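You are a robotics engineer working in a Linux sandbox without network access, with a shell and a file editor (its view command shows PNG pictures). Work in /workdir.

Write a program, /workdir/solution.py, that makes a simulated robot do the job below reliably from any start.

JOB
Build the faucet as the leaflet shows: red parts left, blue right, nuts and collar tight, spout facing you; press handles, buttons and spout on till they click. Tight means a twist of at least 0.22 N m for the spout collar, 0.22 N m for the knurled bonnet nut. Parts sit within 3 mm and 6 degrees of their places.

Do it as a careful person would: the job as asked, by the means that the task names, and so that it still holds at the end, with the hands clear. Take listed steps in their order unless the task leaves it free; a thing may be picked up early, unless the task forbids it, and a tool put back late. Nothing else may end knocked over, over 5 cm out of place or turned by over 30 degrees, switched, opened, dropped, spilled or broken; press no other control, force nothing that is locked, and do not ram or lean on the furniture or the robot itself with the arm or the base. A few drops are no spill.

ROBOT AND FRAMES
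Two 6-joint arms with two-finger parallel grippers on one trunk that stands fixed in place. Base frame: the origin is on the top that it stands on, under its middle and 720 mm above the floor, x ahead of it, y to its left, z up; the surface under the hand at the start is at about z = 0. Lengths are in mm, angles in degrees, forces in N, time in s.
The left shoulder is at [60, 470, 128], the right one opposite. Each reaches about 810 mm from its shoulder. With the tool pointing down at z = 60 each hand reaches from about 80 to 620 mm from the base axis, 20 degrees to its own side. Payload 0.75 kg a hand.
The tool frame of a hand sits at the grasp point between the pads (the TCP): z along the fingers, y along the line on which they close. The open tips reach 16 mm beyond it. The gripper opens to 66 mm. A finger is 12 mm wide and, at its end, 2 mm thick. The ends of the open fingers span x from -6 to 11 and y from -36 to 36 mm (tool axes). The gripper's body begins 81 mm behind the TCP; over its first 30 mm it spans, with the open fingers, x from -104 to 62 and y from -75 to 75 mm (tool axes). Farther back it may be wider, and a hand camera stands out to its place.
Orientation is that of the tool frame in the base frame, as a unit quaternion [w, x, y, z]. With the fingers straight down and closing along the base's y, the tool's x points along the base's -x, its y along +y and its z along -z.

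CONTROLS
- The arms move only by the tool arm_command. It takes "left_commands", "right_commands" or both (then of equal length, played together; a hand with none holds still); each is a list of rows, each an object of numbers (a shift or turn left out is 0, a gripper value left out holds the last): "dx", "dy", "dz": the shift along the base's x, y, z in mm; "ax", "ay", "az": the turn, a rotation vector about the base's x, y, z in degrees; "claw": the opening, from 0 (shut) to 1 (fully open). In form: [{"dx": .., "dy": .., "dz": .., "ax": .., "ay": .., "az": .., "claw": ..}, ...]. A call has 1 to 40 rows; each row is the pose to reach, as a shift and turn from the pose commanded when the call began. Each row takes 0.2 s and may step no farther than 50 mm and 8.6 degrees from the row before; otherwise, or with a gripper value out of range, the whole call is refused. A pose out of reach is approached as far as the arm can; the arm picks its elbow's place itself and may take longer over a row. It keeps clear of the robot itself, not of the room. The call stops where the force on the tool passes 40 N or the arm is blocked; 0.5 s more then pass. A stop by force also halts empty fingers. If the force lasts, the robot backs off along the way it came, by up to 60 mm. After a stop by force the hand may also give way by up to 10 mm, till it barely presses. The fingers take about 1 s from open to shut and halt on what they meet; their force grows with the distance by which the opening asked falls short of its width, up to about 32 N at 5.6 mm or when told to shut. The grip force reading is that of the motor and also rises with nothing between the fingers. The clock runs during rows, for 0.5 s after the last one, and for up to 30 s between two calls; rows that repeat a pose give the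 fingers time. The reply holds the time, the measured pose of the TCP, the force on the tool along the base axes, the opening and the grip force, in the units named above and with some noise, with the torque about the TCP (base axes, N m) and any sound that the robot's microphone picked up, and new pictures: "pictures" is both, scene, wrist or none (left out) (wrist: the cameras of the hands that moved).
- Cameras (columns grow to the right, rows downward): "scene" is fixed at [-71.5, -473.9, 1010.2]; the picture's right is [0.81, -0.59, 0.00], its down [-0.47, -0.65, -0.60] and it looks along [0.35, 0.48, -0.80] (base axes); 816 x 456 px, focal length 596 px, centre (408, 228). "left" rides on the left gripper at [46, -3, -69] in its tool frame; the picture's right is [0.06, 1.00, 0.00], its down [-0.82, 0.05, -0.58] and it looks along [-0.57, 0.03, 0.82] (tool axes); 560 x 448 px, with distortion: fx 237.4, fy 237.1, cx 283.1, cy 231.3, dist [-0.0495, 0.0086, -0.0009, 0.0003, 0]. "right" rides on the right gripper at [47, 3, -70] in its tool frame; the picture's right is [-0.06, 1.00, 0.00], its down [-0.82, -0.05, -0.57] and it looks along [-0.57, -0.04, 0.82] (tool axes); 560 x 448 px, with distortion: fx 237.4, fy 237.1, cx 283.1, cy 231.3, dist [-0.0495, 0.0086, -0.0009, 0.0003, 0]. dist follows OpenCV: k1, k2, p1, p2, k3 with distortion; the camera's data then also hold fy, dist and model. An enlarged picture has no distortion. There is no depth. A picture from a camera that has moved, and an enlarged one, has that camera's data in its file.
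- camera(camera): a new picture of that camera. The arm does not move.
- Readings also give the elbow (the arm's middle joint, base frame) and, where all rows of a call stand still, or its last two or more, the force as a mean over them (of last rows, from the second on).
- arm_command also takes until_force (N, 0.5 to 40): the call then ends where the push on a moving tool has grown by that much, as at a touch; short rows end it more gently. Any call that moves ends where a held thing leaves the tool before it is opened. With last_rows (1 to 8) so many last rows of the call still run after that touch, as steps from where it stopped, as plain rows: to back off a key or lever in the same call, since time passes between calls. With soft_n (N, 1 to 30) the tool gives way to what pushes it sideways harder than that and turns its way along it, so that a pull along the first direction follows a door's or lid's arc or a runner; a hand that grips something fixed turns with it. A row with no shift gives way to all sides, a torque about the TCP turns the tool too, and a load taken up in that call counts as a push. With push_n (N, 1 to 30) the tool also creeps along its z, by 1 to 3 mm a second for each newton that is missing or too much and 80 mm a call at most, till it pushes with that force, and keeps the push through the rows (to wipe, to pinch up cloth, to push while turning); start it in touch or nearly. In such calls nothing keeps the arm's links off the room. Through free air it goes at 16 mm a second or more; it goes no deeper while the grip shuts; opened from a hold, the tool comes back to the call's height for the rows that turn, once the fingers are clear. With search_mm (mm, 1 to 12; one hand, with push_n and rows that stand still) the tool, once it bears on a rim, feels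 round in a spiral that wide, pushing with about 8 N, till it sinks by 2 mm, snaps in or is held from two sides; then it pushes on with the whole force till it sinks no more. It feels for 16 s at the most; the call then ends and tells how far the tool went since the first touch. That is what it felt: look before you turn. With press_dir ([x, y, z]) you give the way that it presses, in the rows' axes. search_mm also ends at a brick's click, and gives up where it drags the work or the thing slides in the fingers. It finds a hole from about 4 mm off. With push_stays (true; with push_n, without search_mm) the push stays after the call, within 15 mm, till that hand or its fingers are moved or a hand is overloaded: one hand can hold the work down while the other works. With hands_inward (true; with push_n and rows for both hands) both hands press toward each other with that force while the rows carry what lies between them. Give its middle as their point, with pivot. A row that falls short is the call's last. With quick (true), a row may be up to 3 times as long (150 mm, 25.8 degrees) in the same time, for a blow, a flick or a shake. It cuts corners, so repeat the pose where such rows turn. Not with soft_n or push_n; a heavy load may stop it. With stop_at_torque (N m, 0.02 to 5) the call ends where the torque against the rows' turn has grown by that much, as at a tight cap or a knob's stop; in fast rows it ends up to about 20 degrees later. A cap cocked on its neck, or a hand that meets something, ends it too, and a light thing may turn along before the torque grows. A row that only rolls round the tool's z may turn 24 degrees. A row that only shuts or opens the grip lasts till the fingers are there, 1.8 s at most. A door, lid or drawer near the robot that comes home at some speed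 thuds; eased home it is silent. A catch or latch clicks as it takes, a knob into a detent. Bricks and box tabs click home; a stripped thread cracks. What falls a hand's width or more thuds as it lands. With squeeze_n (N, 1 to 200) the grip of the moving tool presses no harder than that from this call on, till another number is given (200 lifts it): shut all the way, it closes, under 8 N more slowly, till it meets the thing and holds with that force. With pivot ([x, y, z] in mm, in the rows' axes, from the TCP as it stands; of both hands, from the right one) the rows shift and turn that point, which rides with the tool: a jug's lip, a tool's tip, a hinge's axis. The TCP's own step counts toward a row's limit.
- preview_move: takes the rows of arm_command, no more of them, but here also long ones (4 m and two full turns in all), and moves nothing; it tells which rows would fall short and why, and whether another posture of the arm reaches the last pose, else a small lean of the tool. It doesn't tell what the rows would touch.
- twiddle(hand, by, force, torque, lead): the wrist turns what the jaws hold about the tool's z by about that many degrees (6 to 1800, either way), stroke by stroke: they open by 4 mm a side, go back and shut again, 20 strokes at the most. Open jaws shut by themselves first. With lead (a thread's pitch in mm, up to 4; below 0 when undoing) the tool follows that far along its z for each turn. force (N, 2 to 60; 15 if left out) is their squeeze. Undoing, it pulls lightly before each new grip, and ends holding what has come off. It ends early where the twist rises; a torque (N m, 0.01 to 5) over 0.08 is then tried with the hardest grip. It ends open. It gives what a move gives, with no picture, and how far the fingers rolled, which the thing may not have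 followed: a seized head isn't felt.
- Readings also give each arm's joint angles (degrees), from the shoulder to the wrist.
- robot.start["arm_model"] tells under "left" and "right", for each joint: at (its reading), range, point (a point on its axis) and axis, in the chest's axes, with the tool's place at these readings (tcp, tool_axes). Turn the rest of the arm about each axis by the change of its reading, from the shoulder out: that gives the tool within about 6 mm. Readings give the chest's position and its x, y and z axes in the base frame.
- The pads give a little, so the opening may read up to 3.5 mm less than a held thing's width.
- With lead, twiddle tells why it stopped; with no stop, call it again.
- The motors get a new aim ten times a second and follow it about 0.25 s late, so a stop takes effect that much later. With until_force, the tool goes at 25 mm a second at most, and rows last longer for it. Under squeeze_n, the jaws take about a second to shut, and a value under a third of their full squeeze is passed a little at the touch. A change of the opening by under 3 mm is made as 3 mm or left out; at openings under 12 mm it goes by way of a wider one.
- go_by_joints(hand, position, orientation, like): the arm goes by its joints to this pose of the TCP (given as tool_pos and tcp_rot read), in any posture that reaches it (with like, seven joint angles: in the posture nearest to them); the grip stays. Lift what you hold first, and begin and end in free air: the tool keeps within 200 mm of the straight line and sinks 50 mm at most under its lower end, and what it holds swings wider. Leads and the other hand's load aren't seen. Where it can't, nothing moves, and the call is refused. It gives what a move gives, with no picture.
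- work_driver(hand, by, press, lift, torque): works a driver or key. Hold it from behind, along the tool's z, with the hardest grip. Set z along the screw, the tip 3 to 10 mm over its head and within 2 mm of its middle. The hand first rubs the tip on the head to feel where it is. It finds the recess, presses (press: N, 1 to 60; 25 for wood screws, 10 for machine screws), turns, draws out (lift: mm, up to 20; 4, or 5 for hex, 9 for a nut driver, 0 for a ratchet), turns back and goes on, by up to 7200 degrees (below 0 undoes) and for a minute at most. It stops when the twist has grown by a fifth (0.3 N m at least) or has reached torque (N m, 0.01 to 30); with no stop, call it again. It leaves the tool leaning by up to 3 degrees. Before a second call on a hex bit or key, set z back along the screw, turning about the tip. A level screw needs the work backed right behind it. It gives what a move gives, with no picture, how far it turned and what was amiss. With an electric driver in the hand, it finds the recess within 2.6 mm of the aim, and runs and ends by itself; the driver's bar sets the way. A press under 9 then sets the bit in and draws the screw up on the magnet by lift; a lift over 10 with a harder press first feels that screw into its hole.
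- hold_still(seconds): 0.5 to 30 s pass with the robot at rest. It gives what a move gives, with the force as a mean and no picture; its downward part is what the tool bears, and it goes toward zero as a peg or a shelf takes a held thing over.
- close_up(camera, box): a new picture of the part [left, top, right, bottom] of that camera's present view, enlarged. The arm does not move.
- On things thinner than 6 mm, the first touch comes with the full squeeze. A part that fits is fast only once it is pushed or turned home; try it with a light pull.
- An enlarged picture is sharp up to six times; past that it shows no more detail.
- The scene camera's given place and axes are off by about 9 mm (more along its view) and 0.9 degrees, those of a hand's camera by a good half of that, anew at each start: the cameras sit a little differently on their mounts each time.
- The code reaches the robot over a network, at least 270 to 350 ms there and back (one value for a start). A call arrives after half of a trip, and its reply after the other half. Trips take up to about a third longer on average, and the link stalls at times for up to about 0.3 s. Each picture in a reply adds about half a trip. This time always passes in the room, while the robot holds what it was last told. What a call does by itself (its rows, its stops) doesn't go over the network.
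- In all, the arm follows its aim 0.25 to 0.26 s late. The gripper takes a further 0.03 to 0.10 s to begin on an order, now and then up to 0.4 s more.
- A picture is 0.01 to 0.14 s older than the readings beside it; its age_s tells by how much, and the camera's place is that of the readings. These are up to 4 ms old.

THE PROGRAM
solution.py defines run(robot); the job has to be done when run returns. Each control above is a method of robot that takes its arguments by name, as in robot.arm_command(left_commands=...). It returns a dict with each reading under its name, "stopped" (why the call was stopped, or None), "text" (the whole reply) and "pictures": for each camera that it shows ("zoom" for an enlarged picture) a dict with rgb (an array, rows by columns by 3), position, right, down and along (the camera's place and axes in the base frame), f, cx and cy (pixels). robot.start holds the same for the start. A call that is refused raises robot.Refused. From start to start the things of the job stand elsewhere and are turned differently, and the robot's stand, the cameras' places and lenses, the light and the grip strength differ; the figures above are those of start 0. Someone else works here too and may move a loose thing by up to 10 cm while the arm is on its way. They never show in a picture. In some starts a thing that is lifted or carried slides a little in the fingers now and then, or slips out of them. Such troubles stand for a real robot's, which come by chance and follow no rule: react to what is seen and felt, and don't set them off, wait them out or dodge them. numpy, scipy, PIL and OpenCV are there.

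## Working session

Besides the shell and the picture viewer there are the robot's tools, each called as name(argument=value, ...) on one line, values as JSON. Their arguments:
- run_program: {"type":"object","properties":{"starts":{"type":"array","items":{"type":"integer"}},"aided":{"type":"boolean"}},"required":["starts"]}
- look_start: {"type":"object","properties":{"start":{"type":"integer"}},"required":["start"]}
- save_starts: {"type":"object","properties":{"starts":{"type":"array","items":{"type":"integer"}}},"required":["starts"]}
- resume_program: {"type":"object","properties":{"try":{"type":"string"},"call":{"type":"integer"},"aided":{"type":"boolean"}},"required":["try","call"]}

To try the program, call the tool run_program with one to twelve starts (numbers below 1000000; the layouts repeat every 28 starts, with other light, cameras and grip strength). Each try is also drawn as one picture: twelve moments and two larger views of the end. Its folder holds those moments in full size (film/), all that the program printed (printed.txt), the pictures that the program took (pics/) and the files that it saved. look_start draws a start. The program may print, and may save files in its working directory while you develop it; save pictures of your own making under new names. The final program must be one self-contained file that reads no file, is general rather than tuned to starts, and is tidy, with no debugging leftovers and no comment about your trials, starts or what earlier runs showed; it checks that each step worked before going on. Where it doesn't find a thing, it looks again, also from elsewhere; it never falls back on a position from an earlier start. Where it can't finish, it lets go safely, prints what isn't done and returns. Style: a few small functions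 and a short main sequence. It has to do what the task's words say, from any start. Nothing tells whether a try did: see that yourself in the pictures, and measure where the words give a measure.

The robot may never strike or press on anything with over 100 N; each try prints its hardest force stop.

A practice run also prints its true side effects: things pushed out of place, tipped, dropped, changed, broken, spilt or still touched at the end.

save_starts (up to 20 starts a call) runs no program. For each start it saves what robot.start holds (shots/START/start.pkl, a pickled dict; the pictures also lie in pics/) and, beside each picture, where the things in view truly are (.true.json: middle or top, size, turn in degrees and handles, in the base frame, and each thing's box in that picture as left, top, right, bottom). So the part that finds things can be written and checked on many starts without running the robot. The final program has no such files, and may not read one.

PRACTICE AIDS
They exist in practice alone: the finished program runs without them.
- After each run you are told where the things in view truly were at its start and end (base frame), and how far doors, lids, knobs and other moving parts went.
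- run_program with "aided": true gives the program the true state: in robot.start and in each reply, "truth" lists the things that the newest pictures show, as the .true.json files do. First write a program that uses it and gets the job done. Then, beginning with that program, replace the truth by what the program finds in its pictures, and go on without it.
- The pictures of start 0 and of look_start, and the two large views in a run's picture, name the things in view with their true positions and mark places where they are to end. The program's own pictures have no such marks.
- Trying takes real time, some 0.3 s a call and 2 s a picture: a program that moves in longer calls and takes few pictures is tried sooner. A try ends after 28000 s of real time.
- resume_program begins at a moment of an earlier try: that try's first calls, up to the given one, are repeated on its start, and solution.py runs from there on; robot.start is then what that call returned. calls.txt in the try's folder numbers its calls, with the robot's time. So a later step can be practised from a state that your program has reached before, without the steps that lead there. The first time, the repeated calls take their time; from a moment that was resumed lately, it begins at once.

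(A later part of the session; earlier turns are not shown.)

```bash
cd /workdir; cat dev/src/i_handle.py dev/src/j_build.py
```

```text
# ---------------------------------------------------------------- picking and placing

HEAVY = 4.2     # N as read, which is more than the spout weighs


def look_at(arm, thing):
    return arm.zoom(thing.cloud(), 22)


def recognise(world, arm, thing):
    """Makes sure from near by that a small part is what it seemed from afar, and rests as it seemed to."""
    kind, view = thing.kind, look_at(arm, thing)
    foot = np.r_[kind.middle(thing.pose)[:2], thing.cloud()[:, 2].min()]
    tries = [(other, thing.pose if other is kind else pose(foot)) for other in dict.fromkeys(KIT)
             if other.colour == kind.colour and other.waists]
    found = identify(view, tries, 1)
    if not found:
        raise Lost(thing, 'is not where it was seen')
    if found.kind is not kind or abs(found.pose[:3, 2] - thing.pose[:3, 2]).max() > 0.3:
        world.forget(thing)
        world.add(found)
        raise Trouble(f'the {kind.name} is not what it seemed')


def approach(arm, thing, grip):
    """Brings the open fingers round a thing from just above it, looking at it on the way."""
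    for shift in (6, 2, 2, 2):
        fit = fit_resting(look_at(arm, thing), thing.kind, thing.pose, shift)
        if fit.share < 0.24:
            raise Lost(thing, 'is not where it was seen')
        thing.pose = fit.pose
        if shift < 6 and norm((inv(thing.pose @ grip.tool) @ arm.tool())[:2, 3]) < 2:
            break
        arm.settle(*(backed(thing.pose @ grip.tool, grip.depth + more) for more in (24, 0)))
    arm.grip = grip
    if not arm.slide(backed(thing.pose @ grip.tool, 5), 6)['stopped']:
        arm.slide(thing.pose @ grip.tool, 2)
    if norm(difference(arm.tool(), thing.pose @ grip.tool)[:3]) > 6:
        raise Trouble(f'the hand does not get to the {thing.kind.name}')


def feel_load(arm):
    arm.load.pose = arm.load_pose()
    if not arm.feels(arm.grip):
        raise Lost(arm.load, 'is not between the fingers')


def check_load(arm):
    """Makes sure that the load is still between the fingers, and measures how it has slid or swung there."""
    feel_load(arm)
    kind, view, pads = arm.load.kind, look_at(arm, arm.load), arm.grip.pads
    spread = 1.5, 0.7, 2, 0.2, 2, {15: 0, 90: 1.5, 360: 0.1}[kind.period]
    best = fit_thing(view, kind, arm.load_pose(), spread, pads)
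    if best.share < 0.55:
        slips = [pose((0, 0, -slide)) for slide in (5, 10)] + [about('y', swing) for swing in (6, -6, 12, -12)]
        frames = [arm.tool() @ inv(arm.grip.tool)] + [arm.load_pose() @ pads @ slip @ inv(pads) for slip in slips]
        other = max((fit_thing(view, kind, frame, spread, pads) for frame in frames), key=lambda fit: fit.score)
        best = other if other.score > 1.2 * best.score else best
    if best.share > 0.35:
        arm.hold = inv(arm.tool()) @ best.pose


def take(world, thing, move):
    arm, grip, thing.pose = move.arm, move.grip, move.source
    arm.tried += [move.source @ grip.tool, move.goal @ grip.tool]
    travel(world, arm, backed(thing.pose @ grip.tool, grip.depth + 25), grip.opening)
    if thing.kind.waists:
        recognise(world, arm, thing)
    approach(arm, thing, grip)
    arm.set_opening(0, squeeze_n=HARDEST)
    arm.load, arm.hold, arm.origin = thing, inv(arm.tool()) @ thing.pose, thing.pose
    arm.free_level = thing.pose[2, 3] + thing.kind.sunk + LIFT
    feel_load(arm)


def draw_out(arm):
    """Draws the spout out of its hole. It has to be upright for that, or it binds and takes the block along, which
    shows in its weight. The joints' friction cancels between a move up and one down."""
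    upright, forces = pose(carry(arm.origin, (0, 0, 15)) - (0, 0, 15), (0, 0, heading(arm.origin[:, 0]))), []
    for height in (0, 22, 11):
        arm.slide(raised(upright, height) @ inv(arm.hold), 2)
        forces.append(arm.reading('force')[2])
    if np.mean(forces[1:]) < -HEAVY:
        arm.slide(upright @ inv(arm.hold), 2)
        arm.load.pose = arm.origin
        let_go(arm)
        raise Trouble('the spout binds in its hole')
    arm.slide(raised(upright, SPOUT.sunk + 5) @ inv(arm.hold), 2)


def lift(arm):
    """Raises the load till it is seen to be free of what it stood on or in."""
    for _ in range(3):
        arm.slide(raised(arm.tool(), max(arm.free_level - arm.load_pose()[2, 3], 0)), 6)
        check_load(arm)
        if arm.load_pose()[2, 3] > arm.free_level - 14:
            break


def hover(world, arm, place):
    """Lifts the load and brings it to just over a place."""
    lift(arm)
    travel(world, arm, raised(place, LIFT) @ inv(arm.hold))
    arm.free_level = place[2, 3] + LIFT
    check_load(arm)
    arm.settle(*(raised(place, height) @ inv(arm.hold) for height in (25, 4)))
    feel_load(arm)


def press(arm, force, rows=3, **options):
    return arm.send([np.zeros(6)] * rows, push_n=force, press_dir=[0, 0, -1], **options)


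def lower(arm, place, short=3):
    """Lets the load down to a place, or a little short of it, feeling for the way in wherever it meets something."""
    def height():
        return arm.load_pose()[2, 3] - place[2, 3]

    searches = 0
    for _ in range(25):
        start = height()
        if start < 1 or arm.load.clicked or not arm.feels(arm.grip):
            return
        aim = max(start - 6, -1)
        arm.slide(raised(place, aim) @ inv(arm.hold), 2.5)
        if height() > max((start + aim) / 2, 1):
            start = height()
            press(arm, 5, 5)
            if height() > start - 1.5 and arm.feels(arm.grip):
                if searches:
                    check_load(arm)
                if height() < short:
                    return
                searches += 1
                if searches > 3 or tilt(arm.load_pose()) > 9:
                    break
                if press(arm, 8, search_mm=3 + searches)['stopped']:
                    place = pose(difference(arm.load_pose(), place)[:3] * (1, 1, 0)) @ place
    raise Trouble(f'the {arm.load.kind.name} does not go on')


def let_go(arm):
    """Eases off, opens the fingers and draws them back."""
    if arm.load and arm.feels(arm.grip):
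        press(arm, 1)
    arm.set_opening(arm.grip.opening)
    start, depth, arm.load = arm.tool(), arm.grip.depth, None
    for distance in (8, depth + 5, depth + 25):
        arm.slide(backed(start, distance), 6)
    arm.grip = None


def put_aside(world, arm, spot):
    """Sets the load down on the table, or turns the spout where it stands."""
    thing, kind = arm.load, arm.load.kind
    if thing.in_hole():
        turn = wrap(heading(spot[:, 0]) - heading(thing.pose[:, 0]))
        arm.follow([arm.joints_for(swivelled(arm.origin, angle) @ inv(arm.hold)) for angle in np.linspace(0, turn, 9)[1:]], 5)
        thing.pose = swivelled(arm.origin, turn)
    else:
        hover(world, arm, spot)
        press(arm, 2, 6)
        thing.pose = moved(spot, difference(arm.load_pose(), spot) * (1, 1, 0, 0, 0, 1))
        if kind is HANDLE and kind.leans(spot):
            thing.pose = kind.resting(kind.middle(thing.pose) * (1, 1, 0), heading(spot[:, 2]), kind.rest(spot))
    let_go(arm)


def put_back(world, arm):
    """Returns the load to where it was taken. Failing that, it is lowered till it rests on something."""
    try:
        hover(world, arm, raised(arm.origin, arm.load.kind.sunk))
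        lower(arm, arm.origin)
        arm.load.pose = arm.origin
    except Trouble:
        for _ in range(4):
            feel_load(arm)
            press(arm, 2, 25)
    let_go(arm)


def sight_spout(world, spout):
    """Finds which way the upright spout points, from where all of it can be seen."""
    arm = world.arms[int(spout.pose[1, 3] < 0)]
    travel(world, arm, viewpoint(world, arm, carry(spout.pose, (30, 0, 150)), 240, 25), FULL_OPENING)
    for angles in ([0], range(0, 360, 20)):
        frames = [swivelled(spout.pose, angle) for angle in angles]
        view = arm.zoom(np.vstack([carry(frame, SPOUT.cloud) for frame in frames]))
        fit = max((fit_thing(view, SPOUT, frame, (4, 4, 1.5, 0.7, 0.7, 7)) for frame in frames), key=lambda fit: fit.score)
        if fit.share > 0.45:
            spout.pose = fit.pose
            return
    raise Lost(spout, 'is not where it was seen')


def fetch(world, thing, place, lift):
    """Gets a thing into a hand that can put it at a place, by way of other spots if need be."""
    for _ in range(7):
        if thing.in_hole():
            sight_spout(world, thing)
        move, direct = plan(world, thing, place, lift)
        take(world, thing, move)
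        if direct and thing.in_hole():
            draw_out(move.arm)
        if direct:
            return move
        put_aside(world, move.arm, move.goal)
    raise Trouble(f'the {thing.kind.name} could not be brought within reach')


# ---------------------------------------------------------------- fitting the parts

TIGHT = 0.4                         # N m as read, which includes the wrist's friction
RUN_DOWN, RUN_TURN = 5.5, 1100      # how far a ring sinks along its thread, and turns for that
STROKE = 130                        # of the wrist, to either side
SHORT = {'loose': 0, 'thread': RUN_DOWN, 'snap': 3, 'lock': 3}      # how far over home a part comes to rest


@dataclass
class Seat:
    """Where a part goes. Heights are those of its foot over the slab."""
    kind: Kind
    along: float
    home: float
    entry: float            # where it first meets the work
    joint: str = 'loose'
    turn: float = 0

    def pose(self, world):
        return world.slab @ pose((0, self.along, self.home), (0, 0, self.turn))


SEATS = [Seat(PLATE, 0, 0, 40, turn=90), Seat(COLLAR, 0, 12, 40, 'thread'),
         Seat(RED_CARTRIDGE, SIDE, 2, 27), Seat(BLUE_CARTRIDGE, -SIDE, 2, 27),
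         *(Seat(NUT, along, 12.5, 68, 'thread') for along in (SIDE, -SIDE)),
         *(Seat(DOME, along, 12, 68) for along in (SIDE, -SIDE)),
         *(Seat(HANDLE, along, 46, 68, 'snap') for along in (SIDE, -SIDE)),
         Seat(RED_BUTTON, SIDE, 73, 80, 'snap'), Seat(BLUE_BUTTON, -SIDE, 73, 80, 'snap'),
         Seat(SPOUT, 0, 11, 40, 'lock', 180)]


def sight_on_seat(arm, kind, place, rise):
    """Fits a part to a new picture of its place. It may have caught on the way there, by up to a rise."""
    view, spin = arm.zoom(carry(place, kind.cloud), 22 + rise / 2), {15: 0, 90: 25, 360: 4}[kind.period]
    fits = [fit_thing(view, kind, place, (2, 2, 3, 3, 3, spin))]
    for height in np.arange(4, rise + 4, 8) if fits[0].share < 0.42 else ():
        fits.append(fit_thing(view, kind, raised(place, height), (2, 2, 3, 8, 8, spin)))
    return max(fits, key=lambda fit: fit.score)


def look_in_block(world):
    """Finds the block anew, and the spout if that still stands in it."""
    world.things = [thing for thing in world.things if thing.kind is not BLOCK]
    search(world, [BLOCK], world.lost_at)
    for spout in [thing for thing in world.things if thing.kind is SPOUT]:
        try:
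            sight_spout(world, spout)
        except Lost:
            world.things.remove(spout)


def choose(world, seat):
    """The loose part for a seat; of a pair, one that is on it already, or else the one on that side."""
    wanted, place = [seat.kind], seat.pose(world)
    if world.missing(wanted) and world.lost_at is not None and norm(world.lost_at[:2] - place[:2, 3]) < 60:
        arm = world.arms[int(place[1, 3] < 0)]
        travel(world, arm, viewpoint(world, arm, place[:3, 3], 200, 10), FULL_OPENING)
        fit = sight_on_seat(arm, seat.kind, place, seat.entry - seat.home)
        if fit.share > 0.45:
            world.add(Thing(seat.kind, fit.pose))
    if SPOUT in world.missing(wanted):
        look_in_block(world)
    if world.missing(wanted):
        search(world, wanted, world.lost_at)
    loose = [thing for thing in world.things if thing.kind is seat.kind and not thing.fitted]
    if not loose:
        raise Trouble(f'the {seat.kind.name} was not found')
    return max(loose, key=lambda thing: (norm(difference(thing.pose, place)[:2]) < 25, thing.pose[1, 3] * seat.along))


def put_on(world, arm, entry, place, short):
    """Lets the load down from where it meets the work to its place. If it catches, that side of it swings up,
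    and it is brought on again a little farther to that side."""
    for attempts_left in range(4 if arm.load.kind is SPOUT else 2, -1, -1):
        try:
            hover(world, arm, entry)
            return lower(arm, place, short)
        except Trouble:
            if not attempts_left or not arm.feels(arm.grip):
                raise
            shift = pose(np.clip(arm.load_pose()[:3, 2] * (-8, -8, 0), -1.5, 1.5))
            entry, place = shift @ entry, shift @ place


def press_home(arm):
    """Presses the load down, harder and harder, till it clicks."""
    for force in (12, 20, 28):
        if not arm.load.clicked and arm.feels(arm.grip):
            press(arm, force, 8)


def inspect(arm, thing, place, rise):
    """Looks whether a part sits at a place."""
    fit = sight_on_seat(arm, thing.kind, place, rise)
    if fit.share < 0.3:
        raise Lost(thing, 'is not on its seat')
    off = difference(fit.pose, place)
    if norm(off[:2]) > 4 or off[2] > 5 or norm(off[3:5]) > 6:
        thing.pose = fit.pose
        raise Trouble(f'the {thing.kind.name} does not sit right')


def lock_spout(world, spout):
    """Swivels the spout on its shank till it faces the robot, and only then presses it home, since that locks it."""
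    for _ in range(5):
        if spout.clicked:
            break
        sight_spout(world, spout)
        turn = np.clip(wrap(heading(-world.slab[:, 0]) - heading(spout.pose[:, 0])), -90, 90)
        source, goal = (Site(world.obstacles([spout]), SPOUT, swivelled(spout.pose, angle), 0) for angle in (0, turn))
        move = best_move(world, source, [goal])
        if move.arm is None:
            raise Trouble('the spout cannot be gripped on its shank')
        take(world, spout, move)
        if abs(turn) > 2.5:
            put_aside(world, move.arm, move.goal)
        else:
            press_home(move.arm)
            let_go(move.arm)


def fit_part(world, seat):
    """Puts a part on its seat, and returns it."""
    thing, rise = choose(world, seat), seat.entry - seat.home
    if not thing.clicked:
        move = fetch(world, thing, seat.pose(world), rise + LIFT)
        arm, place = move.arm, raised(move.goal, SHORT[seat.joint])
        put_on(world, arm, raised(move.goal, rise), place, 8 if seat.joint == 'loose' else 3)
        if seat.joint == 'snap':
            press_home(arm)
        thing.pose = move.goal if thing.clicked else place
        let_go(arm)
        if seat.joint == 'lock':
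            lock_spout(world, thing)
        elif not thing.clicked:
            inspect(arm, thing, place, rise)
    if seat.joint in ('snap', 'lock') and not thing.clicked:
        raise Trouble(f'the {thing.kind.name} did not click')
    thing.fitted = True
    return thing


def nip(arm):
    """Turns a snug ring on in small steps with the hardest grip; true once the twist is high enough."""
    arm.set_opening(0, squeeze_n=HARDEST)
    for _ in range(14):
        arm.roll(5, rest=3)
        if arm.reading('moment')[2] > TIGHT:
            return True
        if arm.joints()[5] > HIGHEST[5] - 5:
            break
    return False


def tighten(world, thing):
    """Runs a ring down its thread, stroke by stroke, till it is tight."""
    grip, site = grips(thing.kind)[0], Site(world.obstacles([thing]), thing.kind, thing.pose, 0)
    arm = min(world.arms, key=lambda arm: site.handiest(arm, grip)[0])
    thing.pose = site.handiest(arm, grip)[1]
    travel(world, arm, backed(thing.pose @ grip.tool, grip.depth + 25), grip.opening)
    approach(arm, thing, grip)
    for _ in range(12):
        start = arm.tool(np.r_[arm.joints_for(thing.pose @ grip.tool)[:5], -STROKE])
        arm.slide(backed(arm.tool(), 24))
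        arm.settle(backed(start, 24), start, 2)
        arm.set_opening(0, squeeze_n=15)
        if not arm.feels(grip):
            raise Trouble(f'the {thing.kind.name} is not on its thread')
        snug = arm.roll(2 * STROKE, stop_at_torque=0.15)['stopped']
        before, thing.turned = thing.turned, thing.turned + arm.joints()[5] + STROKE
        thing.pose = raised(thing.pose, np.ptp(np.minimum([before, thing.turned], RUN_TURN)) * -RUN_DOWN / RUN_TURN)
        if snug and thing.turned < 0.7 * RUN_TURN:
            arm.roll(-35)
        elif snug and nip(arm):
            return let_go(arm)
        arm.set_opening(grip.opening)
    raise Trouble(f'the {thing.kind.name} does not get tight')


# ---------------------------------------------------------------- the job

def free_hands(world):
    """Puts back a loose part that a hand still holds, opens the fingers and draws them clear."""
    for arm in world.arms:
        if arm.load and not arm.feels(arm.grip):
            arm.load.pose = arm.load_pose()
            world.forget(arm.load)
        elif arm.load and not arm.load.clicked:
            put_back(world, arm)
        if arm.grip:
            let_go(arm)


def persist(world, step, *arguments):
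    """Does a step. After a mishap it frees the hands and does the step again."""
    for arm in world.arms:
        arm.tried = []
    for attempts_left in range(11, -1, -1):
        try:
            free_hands(world)
            return step(world, *arguments)
        except MISHAPS as trouble:
            if isinstance(trouble, Lost):
                world.forget(trouble.thing)
            if not attempts_left:
                raise
            print(f'Trying again: {trouble}.')


def finish(world):
    for arm in world.arms:
        park(world, arm)


def build(world, seat):
    thing = persist(world, fit_part, seat)
    if seat.joint == 'thread':
        persist(world, tighten, thing)


def run(robot):
    world, to_do = World(robot), list(SEATS)
    try:
        persist(world, survey)
        while to_do:
            build(world, to_do[0])
            to_do.pop(0)
    except MISHAPS as trouble:
        print(f'Giving up: {trouble}. Not done: {", ".join(seat.kind.name for seat in to_do)}.')
    with contextlib.suppress(*MISHAPS):
        persist(world, finish)
```

```bash
cd /workdir; cp -r dev/src dev/src_v10; cat dev/ed.py; cat dev/plans.py; cat /tmp/pa0.txt | head -30; cat dev/run_head.py dev/run_mech.py dev/run_find.py dev/body_full.py dev/body_drop2.py; cat dev/mk
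```

```text
def sub(f,a,b):
    import glob
    p=glob.glob('/workdir/dev/src/'+f+'*.py')[0]; s=open(p).read(); assert s.count(a)==1,(f,a,s.count(a)); open(p,'w').write(s.replace(a,b))
from off import *
import harness, copy
L=pickle.load(open('out/layouts.pkl','rb')); K={k.name:k for k in vars(F).values() if isinstance(k,Kind)}
def world_of(s):
    w=state(13,'surveyed')
    for a in w.arms: a.error=a.error*0; a.tried=[]
    c,T=L[s]; w.slab=pose((*c,50)); w.things=[Thing(K[n],p) for n,p in T]; w.ceiling=0; w.wall=min(-600,c[1]-700); w.pictures=[]
    for t in w.things:
        if s==12 and t.kind is RED_CARTRIDGE: t.pose=t.kind.resting((220,-464,0),15,90)
        if s==12 and t.kind is RED_BUTTON: t.pose=t.kind.resting((389,-503,0),0,180)
        if s==20 and t.kind is RED_BUTTON: t.pose=t.kind.resting((288,-69,0),94,90)
    return w
if __name__=='__main__':
  for s in map(int,sys.argv[2:]):
    w=world_of(s); out=[]; t0=time.time()
    for seat in SEATS:
        c=[t for t in w.things if t.kind is seat.kind and not t.fitted]
        if sys.argv[1]!='all' and seat.kind.name.split()[-1][:3] not in sys.argv[1]:
            for t in c[:1]: t.pose=seat.pose(w); t.fitted=True
            continue
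        if not c: w.things.append(Thing(seat.kind,seat.pose(w))); w.things[-1].fitted=True; continue
        t=max(c,key=lambda t:t.pose[1,3]*seat.along); o=seat.kind.name.split()[-1][:3]+':'
        for n in range(6):
            lift=seat.entry-seat.home+28
            try: m,direct=plan(w,t,seat.pose(w),lift)
            except Trouble: o+='FAIL'; break
            a,b=m.source@m.grip.tool,m.goal@m.grip.tool
            j3=min(m.arm.joints_for(x)[2] for x in(raised(a,45),raised(b,lift if direct else 0))); berth=min(norm(m.arm.body(x,m.grip.opening)-np.r_[m.arm.shoulder[:2],20],axis=1).min() for x in(a,b))
            o+=f"{m.arm.side[0].upper()}{m.cost:.0f}"+(f"/{180-tilt(m.grip.tool):.0f}" if tilt(m.grip.tool)<179 else '')+('w' if m.grip.width!=t.kind.grip[1] else '')+(f'[j{j3:.0f}]' if j3<55 else '')+(f'[b{berth:.0f}]' if berth<130 else '')+('' if direct else f'>({m.goal[0,3]:.0f},{m.goal[1,3]:.0f},{heading(m.goal[:,0]):.0f},t{tilt(m.goal):.0f})' if t.kind.period>300 or tilt(t.pose)>20 else '>'); t.pose=m.goal
            if direct: break
        t.pose=seat.pose(w); t.fitted=True; out.append(o)
    print(s,f'x{w.slab[0,3]:.0f} y{w.slab[1,3]:.0f}',' '.join(out),'%.0fs'%(time.time()-t0),flush=True)
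0 x285 y60 pla:L8 col:L1 car:R9>L0 car:R2[j54] nut:L2 nut:L6/12[j53] dom:L10/24 dom:L6/12[j50] han:L1 han:R1 but:R8>L1 but:R1 spo:R6/40 10s
1 x285 y-140 pla:L19/12>(120,-120,75,t0)R7 col:R10/12[j38] car:R0 car:R0 nut:L6/12[j52] nut:L9>R2 dom:L6/12[j50] dom:R3[j54] han:R1 han:R0 but:R1 but:R2[b125] spo:R2 16s
2 x235 y10 pla:L8 col:L1 car:L2[j51] car:R0 nut:L2 nut:L11>R4[j51] dom:L2 dom:R7/12 han:R8>L1 han:R0 but:R8>L1 but:R0 spo:R7>(378,-228,39,t0)R4/30 14s
3 x285 y-240 pla:R19w>(220,0,30,t0)R8 col:L7>R1 car:R0 car:R1 nut:L9>R2 nut:L9>R2 dom:R2 dom:R2 han:R0 han:R0 but:R1 but:R1 spo:R1 19s
4 x285 y-240 pla:R14 col:L11/12>R1 car:R0 car:R1 nut:L9>R2 nut:L9>R2 dom:L9>R2 dom:R2 han:R0 han:R0 but:R1 but:R0 spo:R2 21s
5 x235 y110 pla:L8 col:L1 car:R7>L0 car:R3[j53] nut:L2 nut:L5[b123] dom:L2 dom:L2 han:L5/12[j49] han:R6/12 but:R9>L2[j50] but:L2 spo:R9>(346,-180,32,t0)R7/40 10s
6 x285 y60 pla:L8 col:L3 car:R7>L0 car:R0 nut:L5/12 nut:L6/12[j53] dom:L2 dom:L7/12[j50] han:R10/12>L0 han:R1 but:R8>L1 but:R1 spo:R9>(403,-216,32,t0)R6/40 10s
7 x285 y60 pla:L8 col:L1 car:R7>L0 car:R0 nut:L2 nut:L6/12[j53] dom:L2 dom:L6/12[j50] han:R9[j47]>L0 han:R1 but:R21/12>L1 but:R5/12[b128] spo:R10>(405,-211,30,t0)R6/40 12s
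8 x285 y-40 pla:L11/12 col:L4/12 car:R8/12[j44] car:R3 nut:L2 nut:L9>R2 dom:L2 dom:L9>R2 han:L10/24[j55] han:R0 but:R13/24[b124] but:R0 spo:R6>(358,-309,32,t0)R4/30 21s
9 x285 y60 pla:L19w>(120,120,105,t0)L7 col:L1 car:R7>L0 car:R1 nut:L2 nut:L9/12[j53][b129] dom:L2 dom:L6/12[j50] han:R7>L0 han:R2 but:R8>L1 but:R5/12 spo:R9>(399,-219,35,t0)R6/40 19s
10 x285 y-40 pla:L11/12 col:L4/12 car:R8/12[j42] car:R3/12 nut:L12/24[b125] nut:L9>R2 dom:L2 dom:R3 han:R7>L1 han:R0 but:R12/24 but:R4/12 spo:R6>(406,-308,31,t0)R4/30 24s
11 x235 y-190 pla:R15/12[j43] col:L8>R1 car:R0 car:R0 nut:L9>R2 nut:R8/12[j49] dom:L9>R3 dom:R6/12 han:R0 han:R0 but:R1 but:R4/12 spo:R1 19s
12 x285 y-140 pla:L16>(140,-60,90,t0)R7 col:L7>R1 car:R6/55w>(160,-220,-30,t0)R0 car:R0 nut:L7/12[j52] nut:L9>R2 dom:L6/12[j50] dom:L9>R2 han:R1 han:R0 but:R8/135>(180,131,90,t90)L7/45>(120,260,-75,t0)L6/12[j47] but:R0 spo:R2 41s
13 x285 y-240 pla:R12[j43] col:L7>R1 car:R0 car:R0 nut:L9>R2 nut:L9>R2 dom:L9>R2 dom:R2 han:R1 but:R0 but:R1 spo:R1 18s
import sys; sys.path.insert(0,'/workdir/dev')
import harness as H, faucet as F, numpy as np, traceback, time, stub
from harness import dbg
from faucet import *
def first(w,kind): return [t for t in w.things if t.kind is kind and not t.fitted][0]
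def rel(w,T): return difference(inv(w.slab)@T,pose())
def st(arm): return f"open {arm.opening():.1f} gf {float(arm.reading('grasp_force')):.1f} F {arm.reading('force')} M {arm.reading('moment')}"
def say(r): return r['text'].split('left_tool_pos')[0].replace('\n',' | ')[:400]
def run(robot):
    R=H.attach(F,robot); t0=time.time()
    try: main(R)
    except Exception: dbg(traceback.format_exc())
    dbg('real',time.time()-t0); H.finish()
def tail(r): return {k:v for k,v in r.items() if k in('heard','fingers rolled','strokes') or 'went since' in k}
def wrapf(owner,name,after):
    old=getattr(owner,name)
    def f(*a,**k):
        pre=after(None,*a,**k); r=old(*a,**k); after((r,pre),*a,**k); return r
    setattr(owner,name,f)
def _settle(r,s,a,b,*k):
    if r is None: return H.REC.n
    dbg('   settle',H.REC.n-r[1],difference(s.tool(),b))
def _slide(r,s,g,*a,**k):
    if r is None: return s.tool()
    dbg('      slide',difference(g,r[1])[:3],'miss',difference(s.tool(),g),'F',s.reading('force'),tail(r[0]))
def _press(r,arm,force,*a,**k):
    if r is None: return arm.tool(),H.REC.t
    dbg('   press',force,k,'%.0fs'%(H.REC.t-r[1][1]),'went',difference(arm.tool(),r[1][0]),st(arm),tail(r[0]))
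def _check(r,arm):
    if r is None: return arm.hold
    dbg('   load',arm.load.kind.name,'change',difference(arm.hold,r[1]),'vs nominal',difference(arm.hold,inv(arm.grip.tool)),st(arm))
def _plan(r,w,thing,*a):
    if r is None: H.TAG[0]=thing.kind.name; return time.time()
    m,direct=r[0]; dbg('PLAN',thing.kind.name,thing.pose[:3,3],m.arm.side,direct,'cost %.1f'%m.cost,'lean %.0f'%(180-tilt(m.grip.tool)),m.goal[:3,3],'tilts %.0f>%.0f'%(tilt(thing.pose),tilt(m.goal)),'%.1fs'%(time.time()-r[1]))
wrapf(F.Arm,'settle',_settle); wrapf(F.Arm,'slide',_slide); wrapf(F,'press',_press); wrapf(F,'check_load',_check); wrapf(F,'plan',_plan)
_run=run
from faucet import *
run=_run

def truth_of(kind,near):
    tr=H.REC._r.close_up(camera='scene',box=[0,0,816,456]).get('truth') or []; H.REC.n+=1
    c=[t for t in tr if stub.NAMES.get(t['name']) is kind]
    return min([(t['centre'],t['yaw'],t['tilt'],t['foot_top_z']) for t in c],key=lambda t:norm(np.array(t[0][:2])-near[:2]),default=None)
QUIET=[0]
def _measure(r,view,kind,frame,spread,*a):
    if r is None: return
    f=r[0]
    if QUIET[0]: H.FITS.append((kind.name[-4:]+'%d'%kind.rest(frame),f.share,f.score))
    else: dbg('    measure v',len(H.VIEWS)-1,kind.name,np.array(spread),'share %.2f'%f.share,f.count,'moved',difference(f.pose,frame))
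    if hasattr(view,'index'): H.VIEWS[view.index].setdefault('fits',[]).append((kind.name,frame,f.pose,f.share,f.count))
def _inspect(r,arm,thing,*a):
    if r is None: return
    if AIDED: dbg('  INSPECT',thing.kind.name,thing.pose[:3,3],'truth',truth_of(thing.kind,thing.pose[:3,3]))
def _link(r,s,control,**k):
    if r is not None and control=='twiddle':
        a=k['hand']; dbg('   twiddle',k['by'],tail(r[0]),r[0][a+'_tool_pos'],r[0][a+'_joint angles'][-1])
def _take(r,w,thing,move):
    if r is not None: dbg('  TOOK',thing.kind.name,st(move.arm),move.arm.joints().round())
def _lower(r,arm,place,*a):
    d=difference(arm.load_pose(),place); dbg('  LOWER','from' if r is None else 'to',d,arm.joints().round() if r is None else '')
AIDED=True
wrapf(F,'fit_thing',_measure); wrapf(F,'inspect',_inspect); wrapf(F.Link,'__call__',_link); wrapf(F,'take',_take); wrapf(F,'lower',_lower)
def _roll(r,s,angle,*a,**k):
    if r is None: return s.tool()
    dbg('     roll %.0f'%angle,'went',difference(s.tool(),r[1])[:3],'z %.1f tilt %.1f'%(s.tool()[2,3],180-tilt(s.tool())),'j6 %.0f'%s.joints()[5],st(s),tail(r[0]))
wrapf(F.Arm,'roll',_roll)
F.print=lambda *a: (dbg('PRINT',*a),print(*a))
def _ident(r,view,tries,doubt):
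    if r is None: H.FITS.clear(); QUIET[0]=1; return len(H.VIEWS),time.time()
    QUIET[0]=0; H.VIEWS[-1].update(tries=[(k.name,g) for k,g in tries],tag='id '+tries[0][0].colour); best={}
    for n,sh,sc in H.FITS: best[n]=max(best.get(n,(0,0)),(sc,sh))
    t=r[0]; dbg('  IDENT v',len(H.VIEWS)-1,tries[0][0].colour,tries[0][1][:2,3],'->',t and (t.kind.name,t.kind.rest(t.pose),t.pose[:3,3].round()),' '.join(f'{n}:{sh:.2f}/{sc:.0f}' for n,(sc,sh) in best.items()),'%.1fs'%(time.time()-r[1][1]))
def _scan(r,w,arm,*a):
    if r is None: H.TAG[0]='scan'; return
    dbg('SCAN',arm.side,arm.tool()[:3,3],arm.joints(),'sees',r[0].sum(),'wall',w.wall,'missing',[k.name for k in w.missing()])
H.FITS=[]
wrapf(F,'identify',_ident); wrapf(F,'scan',_scan)
def score(R,w):
    T=stub.things_from(stub.all_truth(R)); out=[]
    for t in w.things:
        c=[o for o in T if o.kind is t.kind]
        if not c: out.append(t.kind.name+' ?'); continue
        o=min(c,key=lambda o:norm(o.pose[:2,3]-t.pose[:2,3])); d=difference(t.pose,o.pose)
        out.append(f"{t.kind.name} {norm(d[:2]):.0f},z{d[2]:.0f}"+('' if t.kind.round and t.kind is not LEAFLET else f",a{wrap(d[5],t.kind.period if t.kind is not LEAFLET else 360):.0f}"))
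    dbg('SCORE','; '.join(out),'MISSING',[k.name for k in w.missing()],'wall',w.wall,'slab',w.slab[:2,3],'views',len(H.VIEWS))
def _slab(r,w,arm,p):
    if r is None: H.TAG[0]='slab'; return
    dbg('slab',arm.side,r[0],w.slab is not None and w.slab[:2,3],arm.joints())
wrapf(F,'sight_slab',_slab)
AIDED=False
def _draw(r,arm):
    if r is None: dbg('  DRAW')
wrapf(F,'draw_out',_draw)
def main(R):
    w=World(R); todo=list(SEATS)
    try:
        persist(w,survey); H.snapshot(w,'surveyed'); dbg('SURVEY',[(t.kind.name,t.pose[:3,3].round().tolist()) for t in w.things],w.missing())
        for i,seat in enumerate(SEATS):
            build(w,seat); H.snapshot(w,str(i))
    except Trouble as t: F.print('GIVING UP',t)
    persist(w,finish)
import os
AIDED=True
START=int(os.getcwd().split('start')[-1]) if 'start' in os.getcwd() else 0
rng=np.random.default_rng(START); DROP=[0]
def drop(w,s):
    F.lift(s); a=rng.random()*6.3; k=s.load.kind; up=rng.choice([rng.random()*86,86])
    turn=rng.random()*8 if k in(SPOUT,PLATE) else 25+rng.random()*35
    if k is not SPOUT: up=86
    goal=moved(s.tool(),np.r_[0,0,up,turn*np.cos(a),turn*np.sin(a),0])
    s.slide(goal if s.reaches(goal) and clearance(w.obstacles([s.load]),s.body(goal,66))>15 else raised(s.tool(),up),20)
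    at=s.load_pose()[:3,3]; s.set_opening(66); s.send([np.zeros(6)]*12); s.set_opening(0)
    tr=truth_of(k,at); dbg('DROPPED',k.name,'turn %.0f'%turn,at,'truth',tr)
    raise Trouble('dropped on purpose')
_hover=F.hover
def hover2(w,s,place):
    if DROP[0]: DROP[0]=0; drop(w,s)
    return _hover(w,s,place)
F.hover=hover2
def trial(w,seat):
    thing=choose(w,seat); m=fetch(w,thing,seat.pose(w),50)
    if DROP[0]: DROP[0]=0; drop(w,m.arm)
    put_back(w,m.arm)
def main(R):
    w=World(R)
    persist(w,survey); H.snapshot(w,'surveyed')
    for i in (8,9,12):
        try:
            DROP[0]=1
            if i==12: build(w,SEATS[i])
            else: persist(w,trial,SEATS[i])
            H.snapshot(w,str(i)); dbg('DONE',SEATS[i].kind.name); print('DONE',i)
        except Trouble as t: F.print('GIVING UP',t)
    persist(w,finish)
#!/bin/bash
cd /workdir; python3 dev/build.py; cat dev/run_head.py dev/run_mech.py dev/run_find.py /tmp/body.py > solution.py; python3 -c "import sys; sys.path.insert(0,'dev'); import solution"
```

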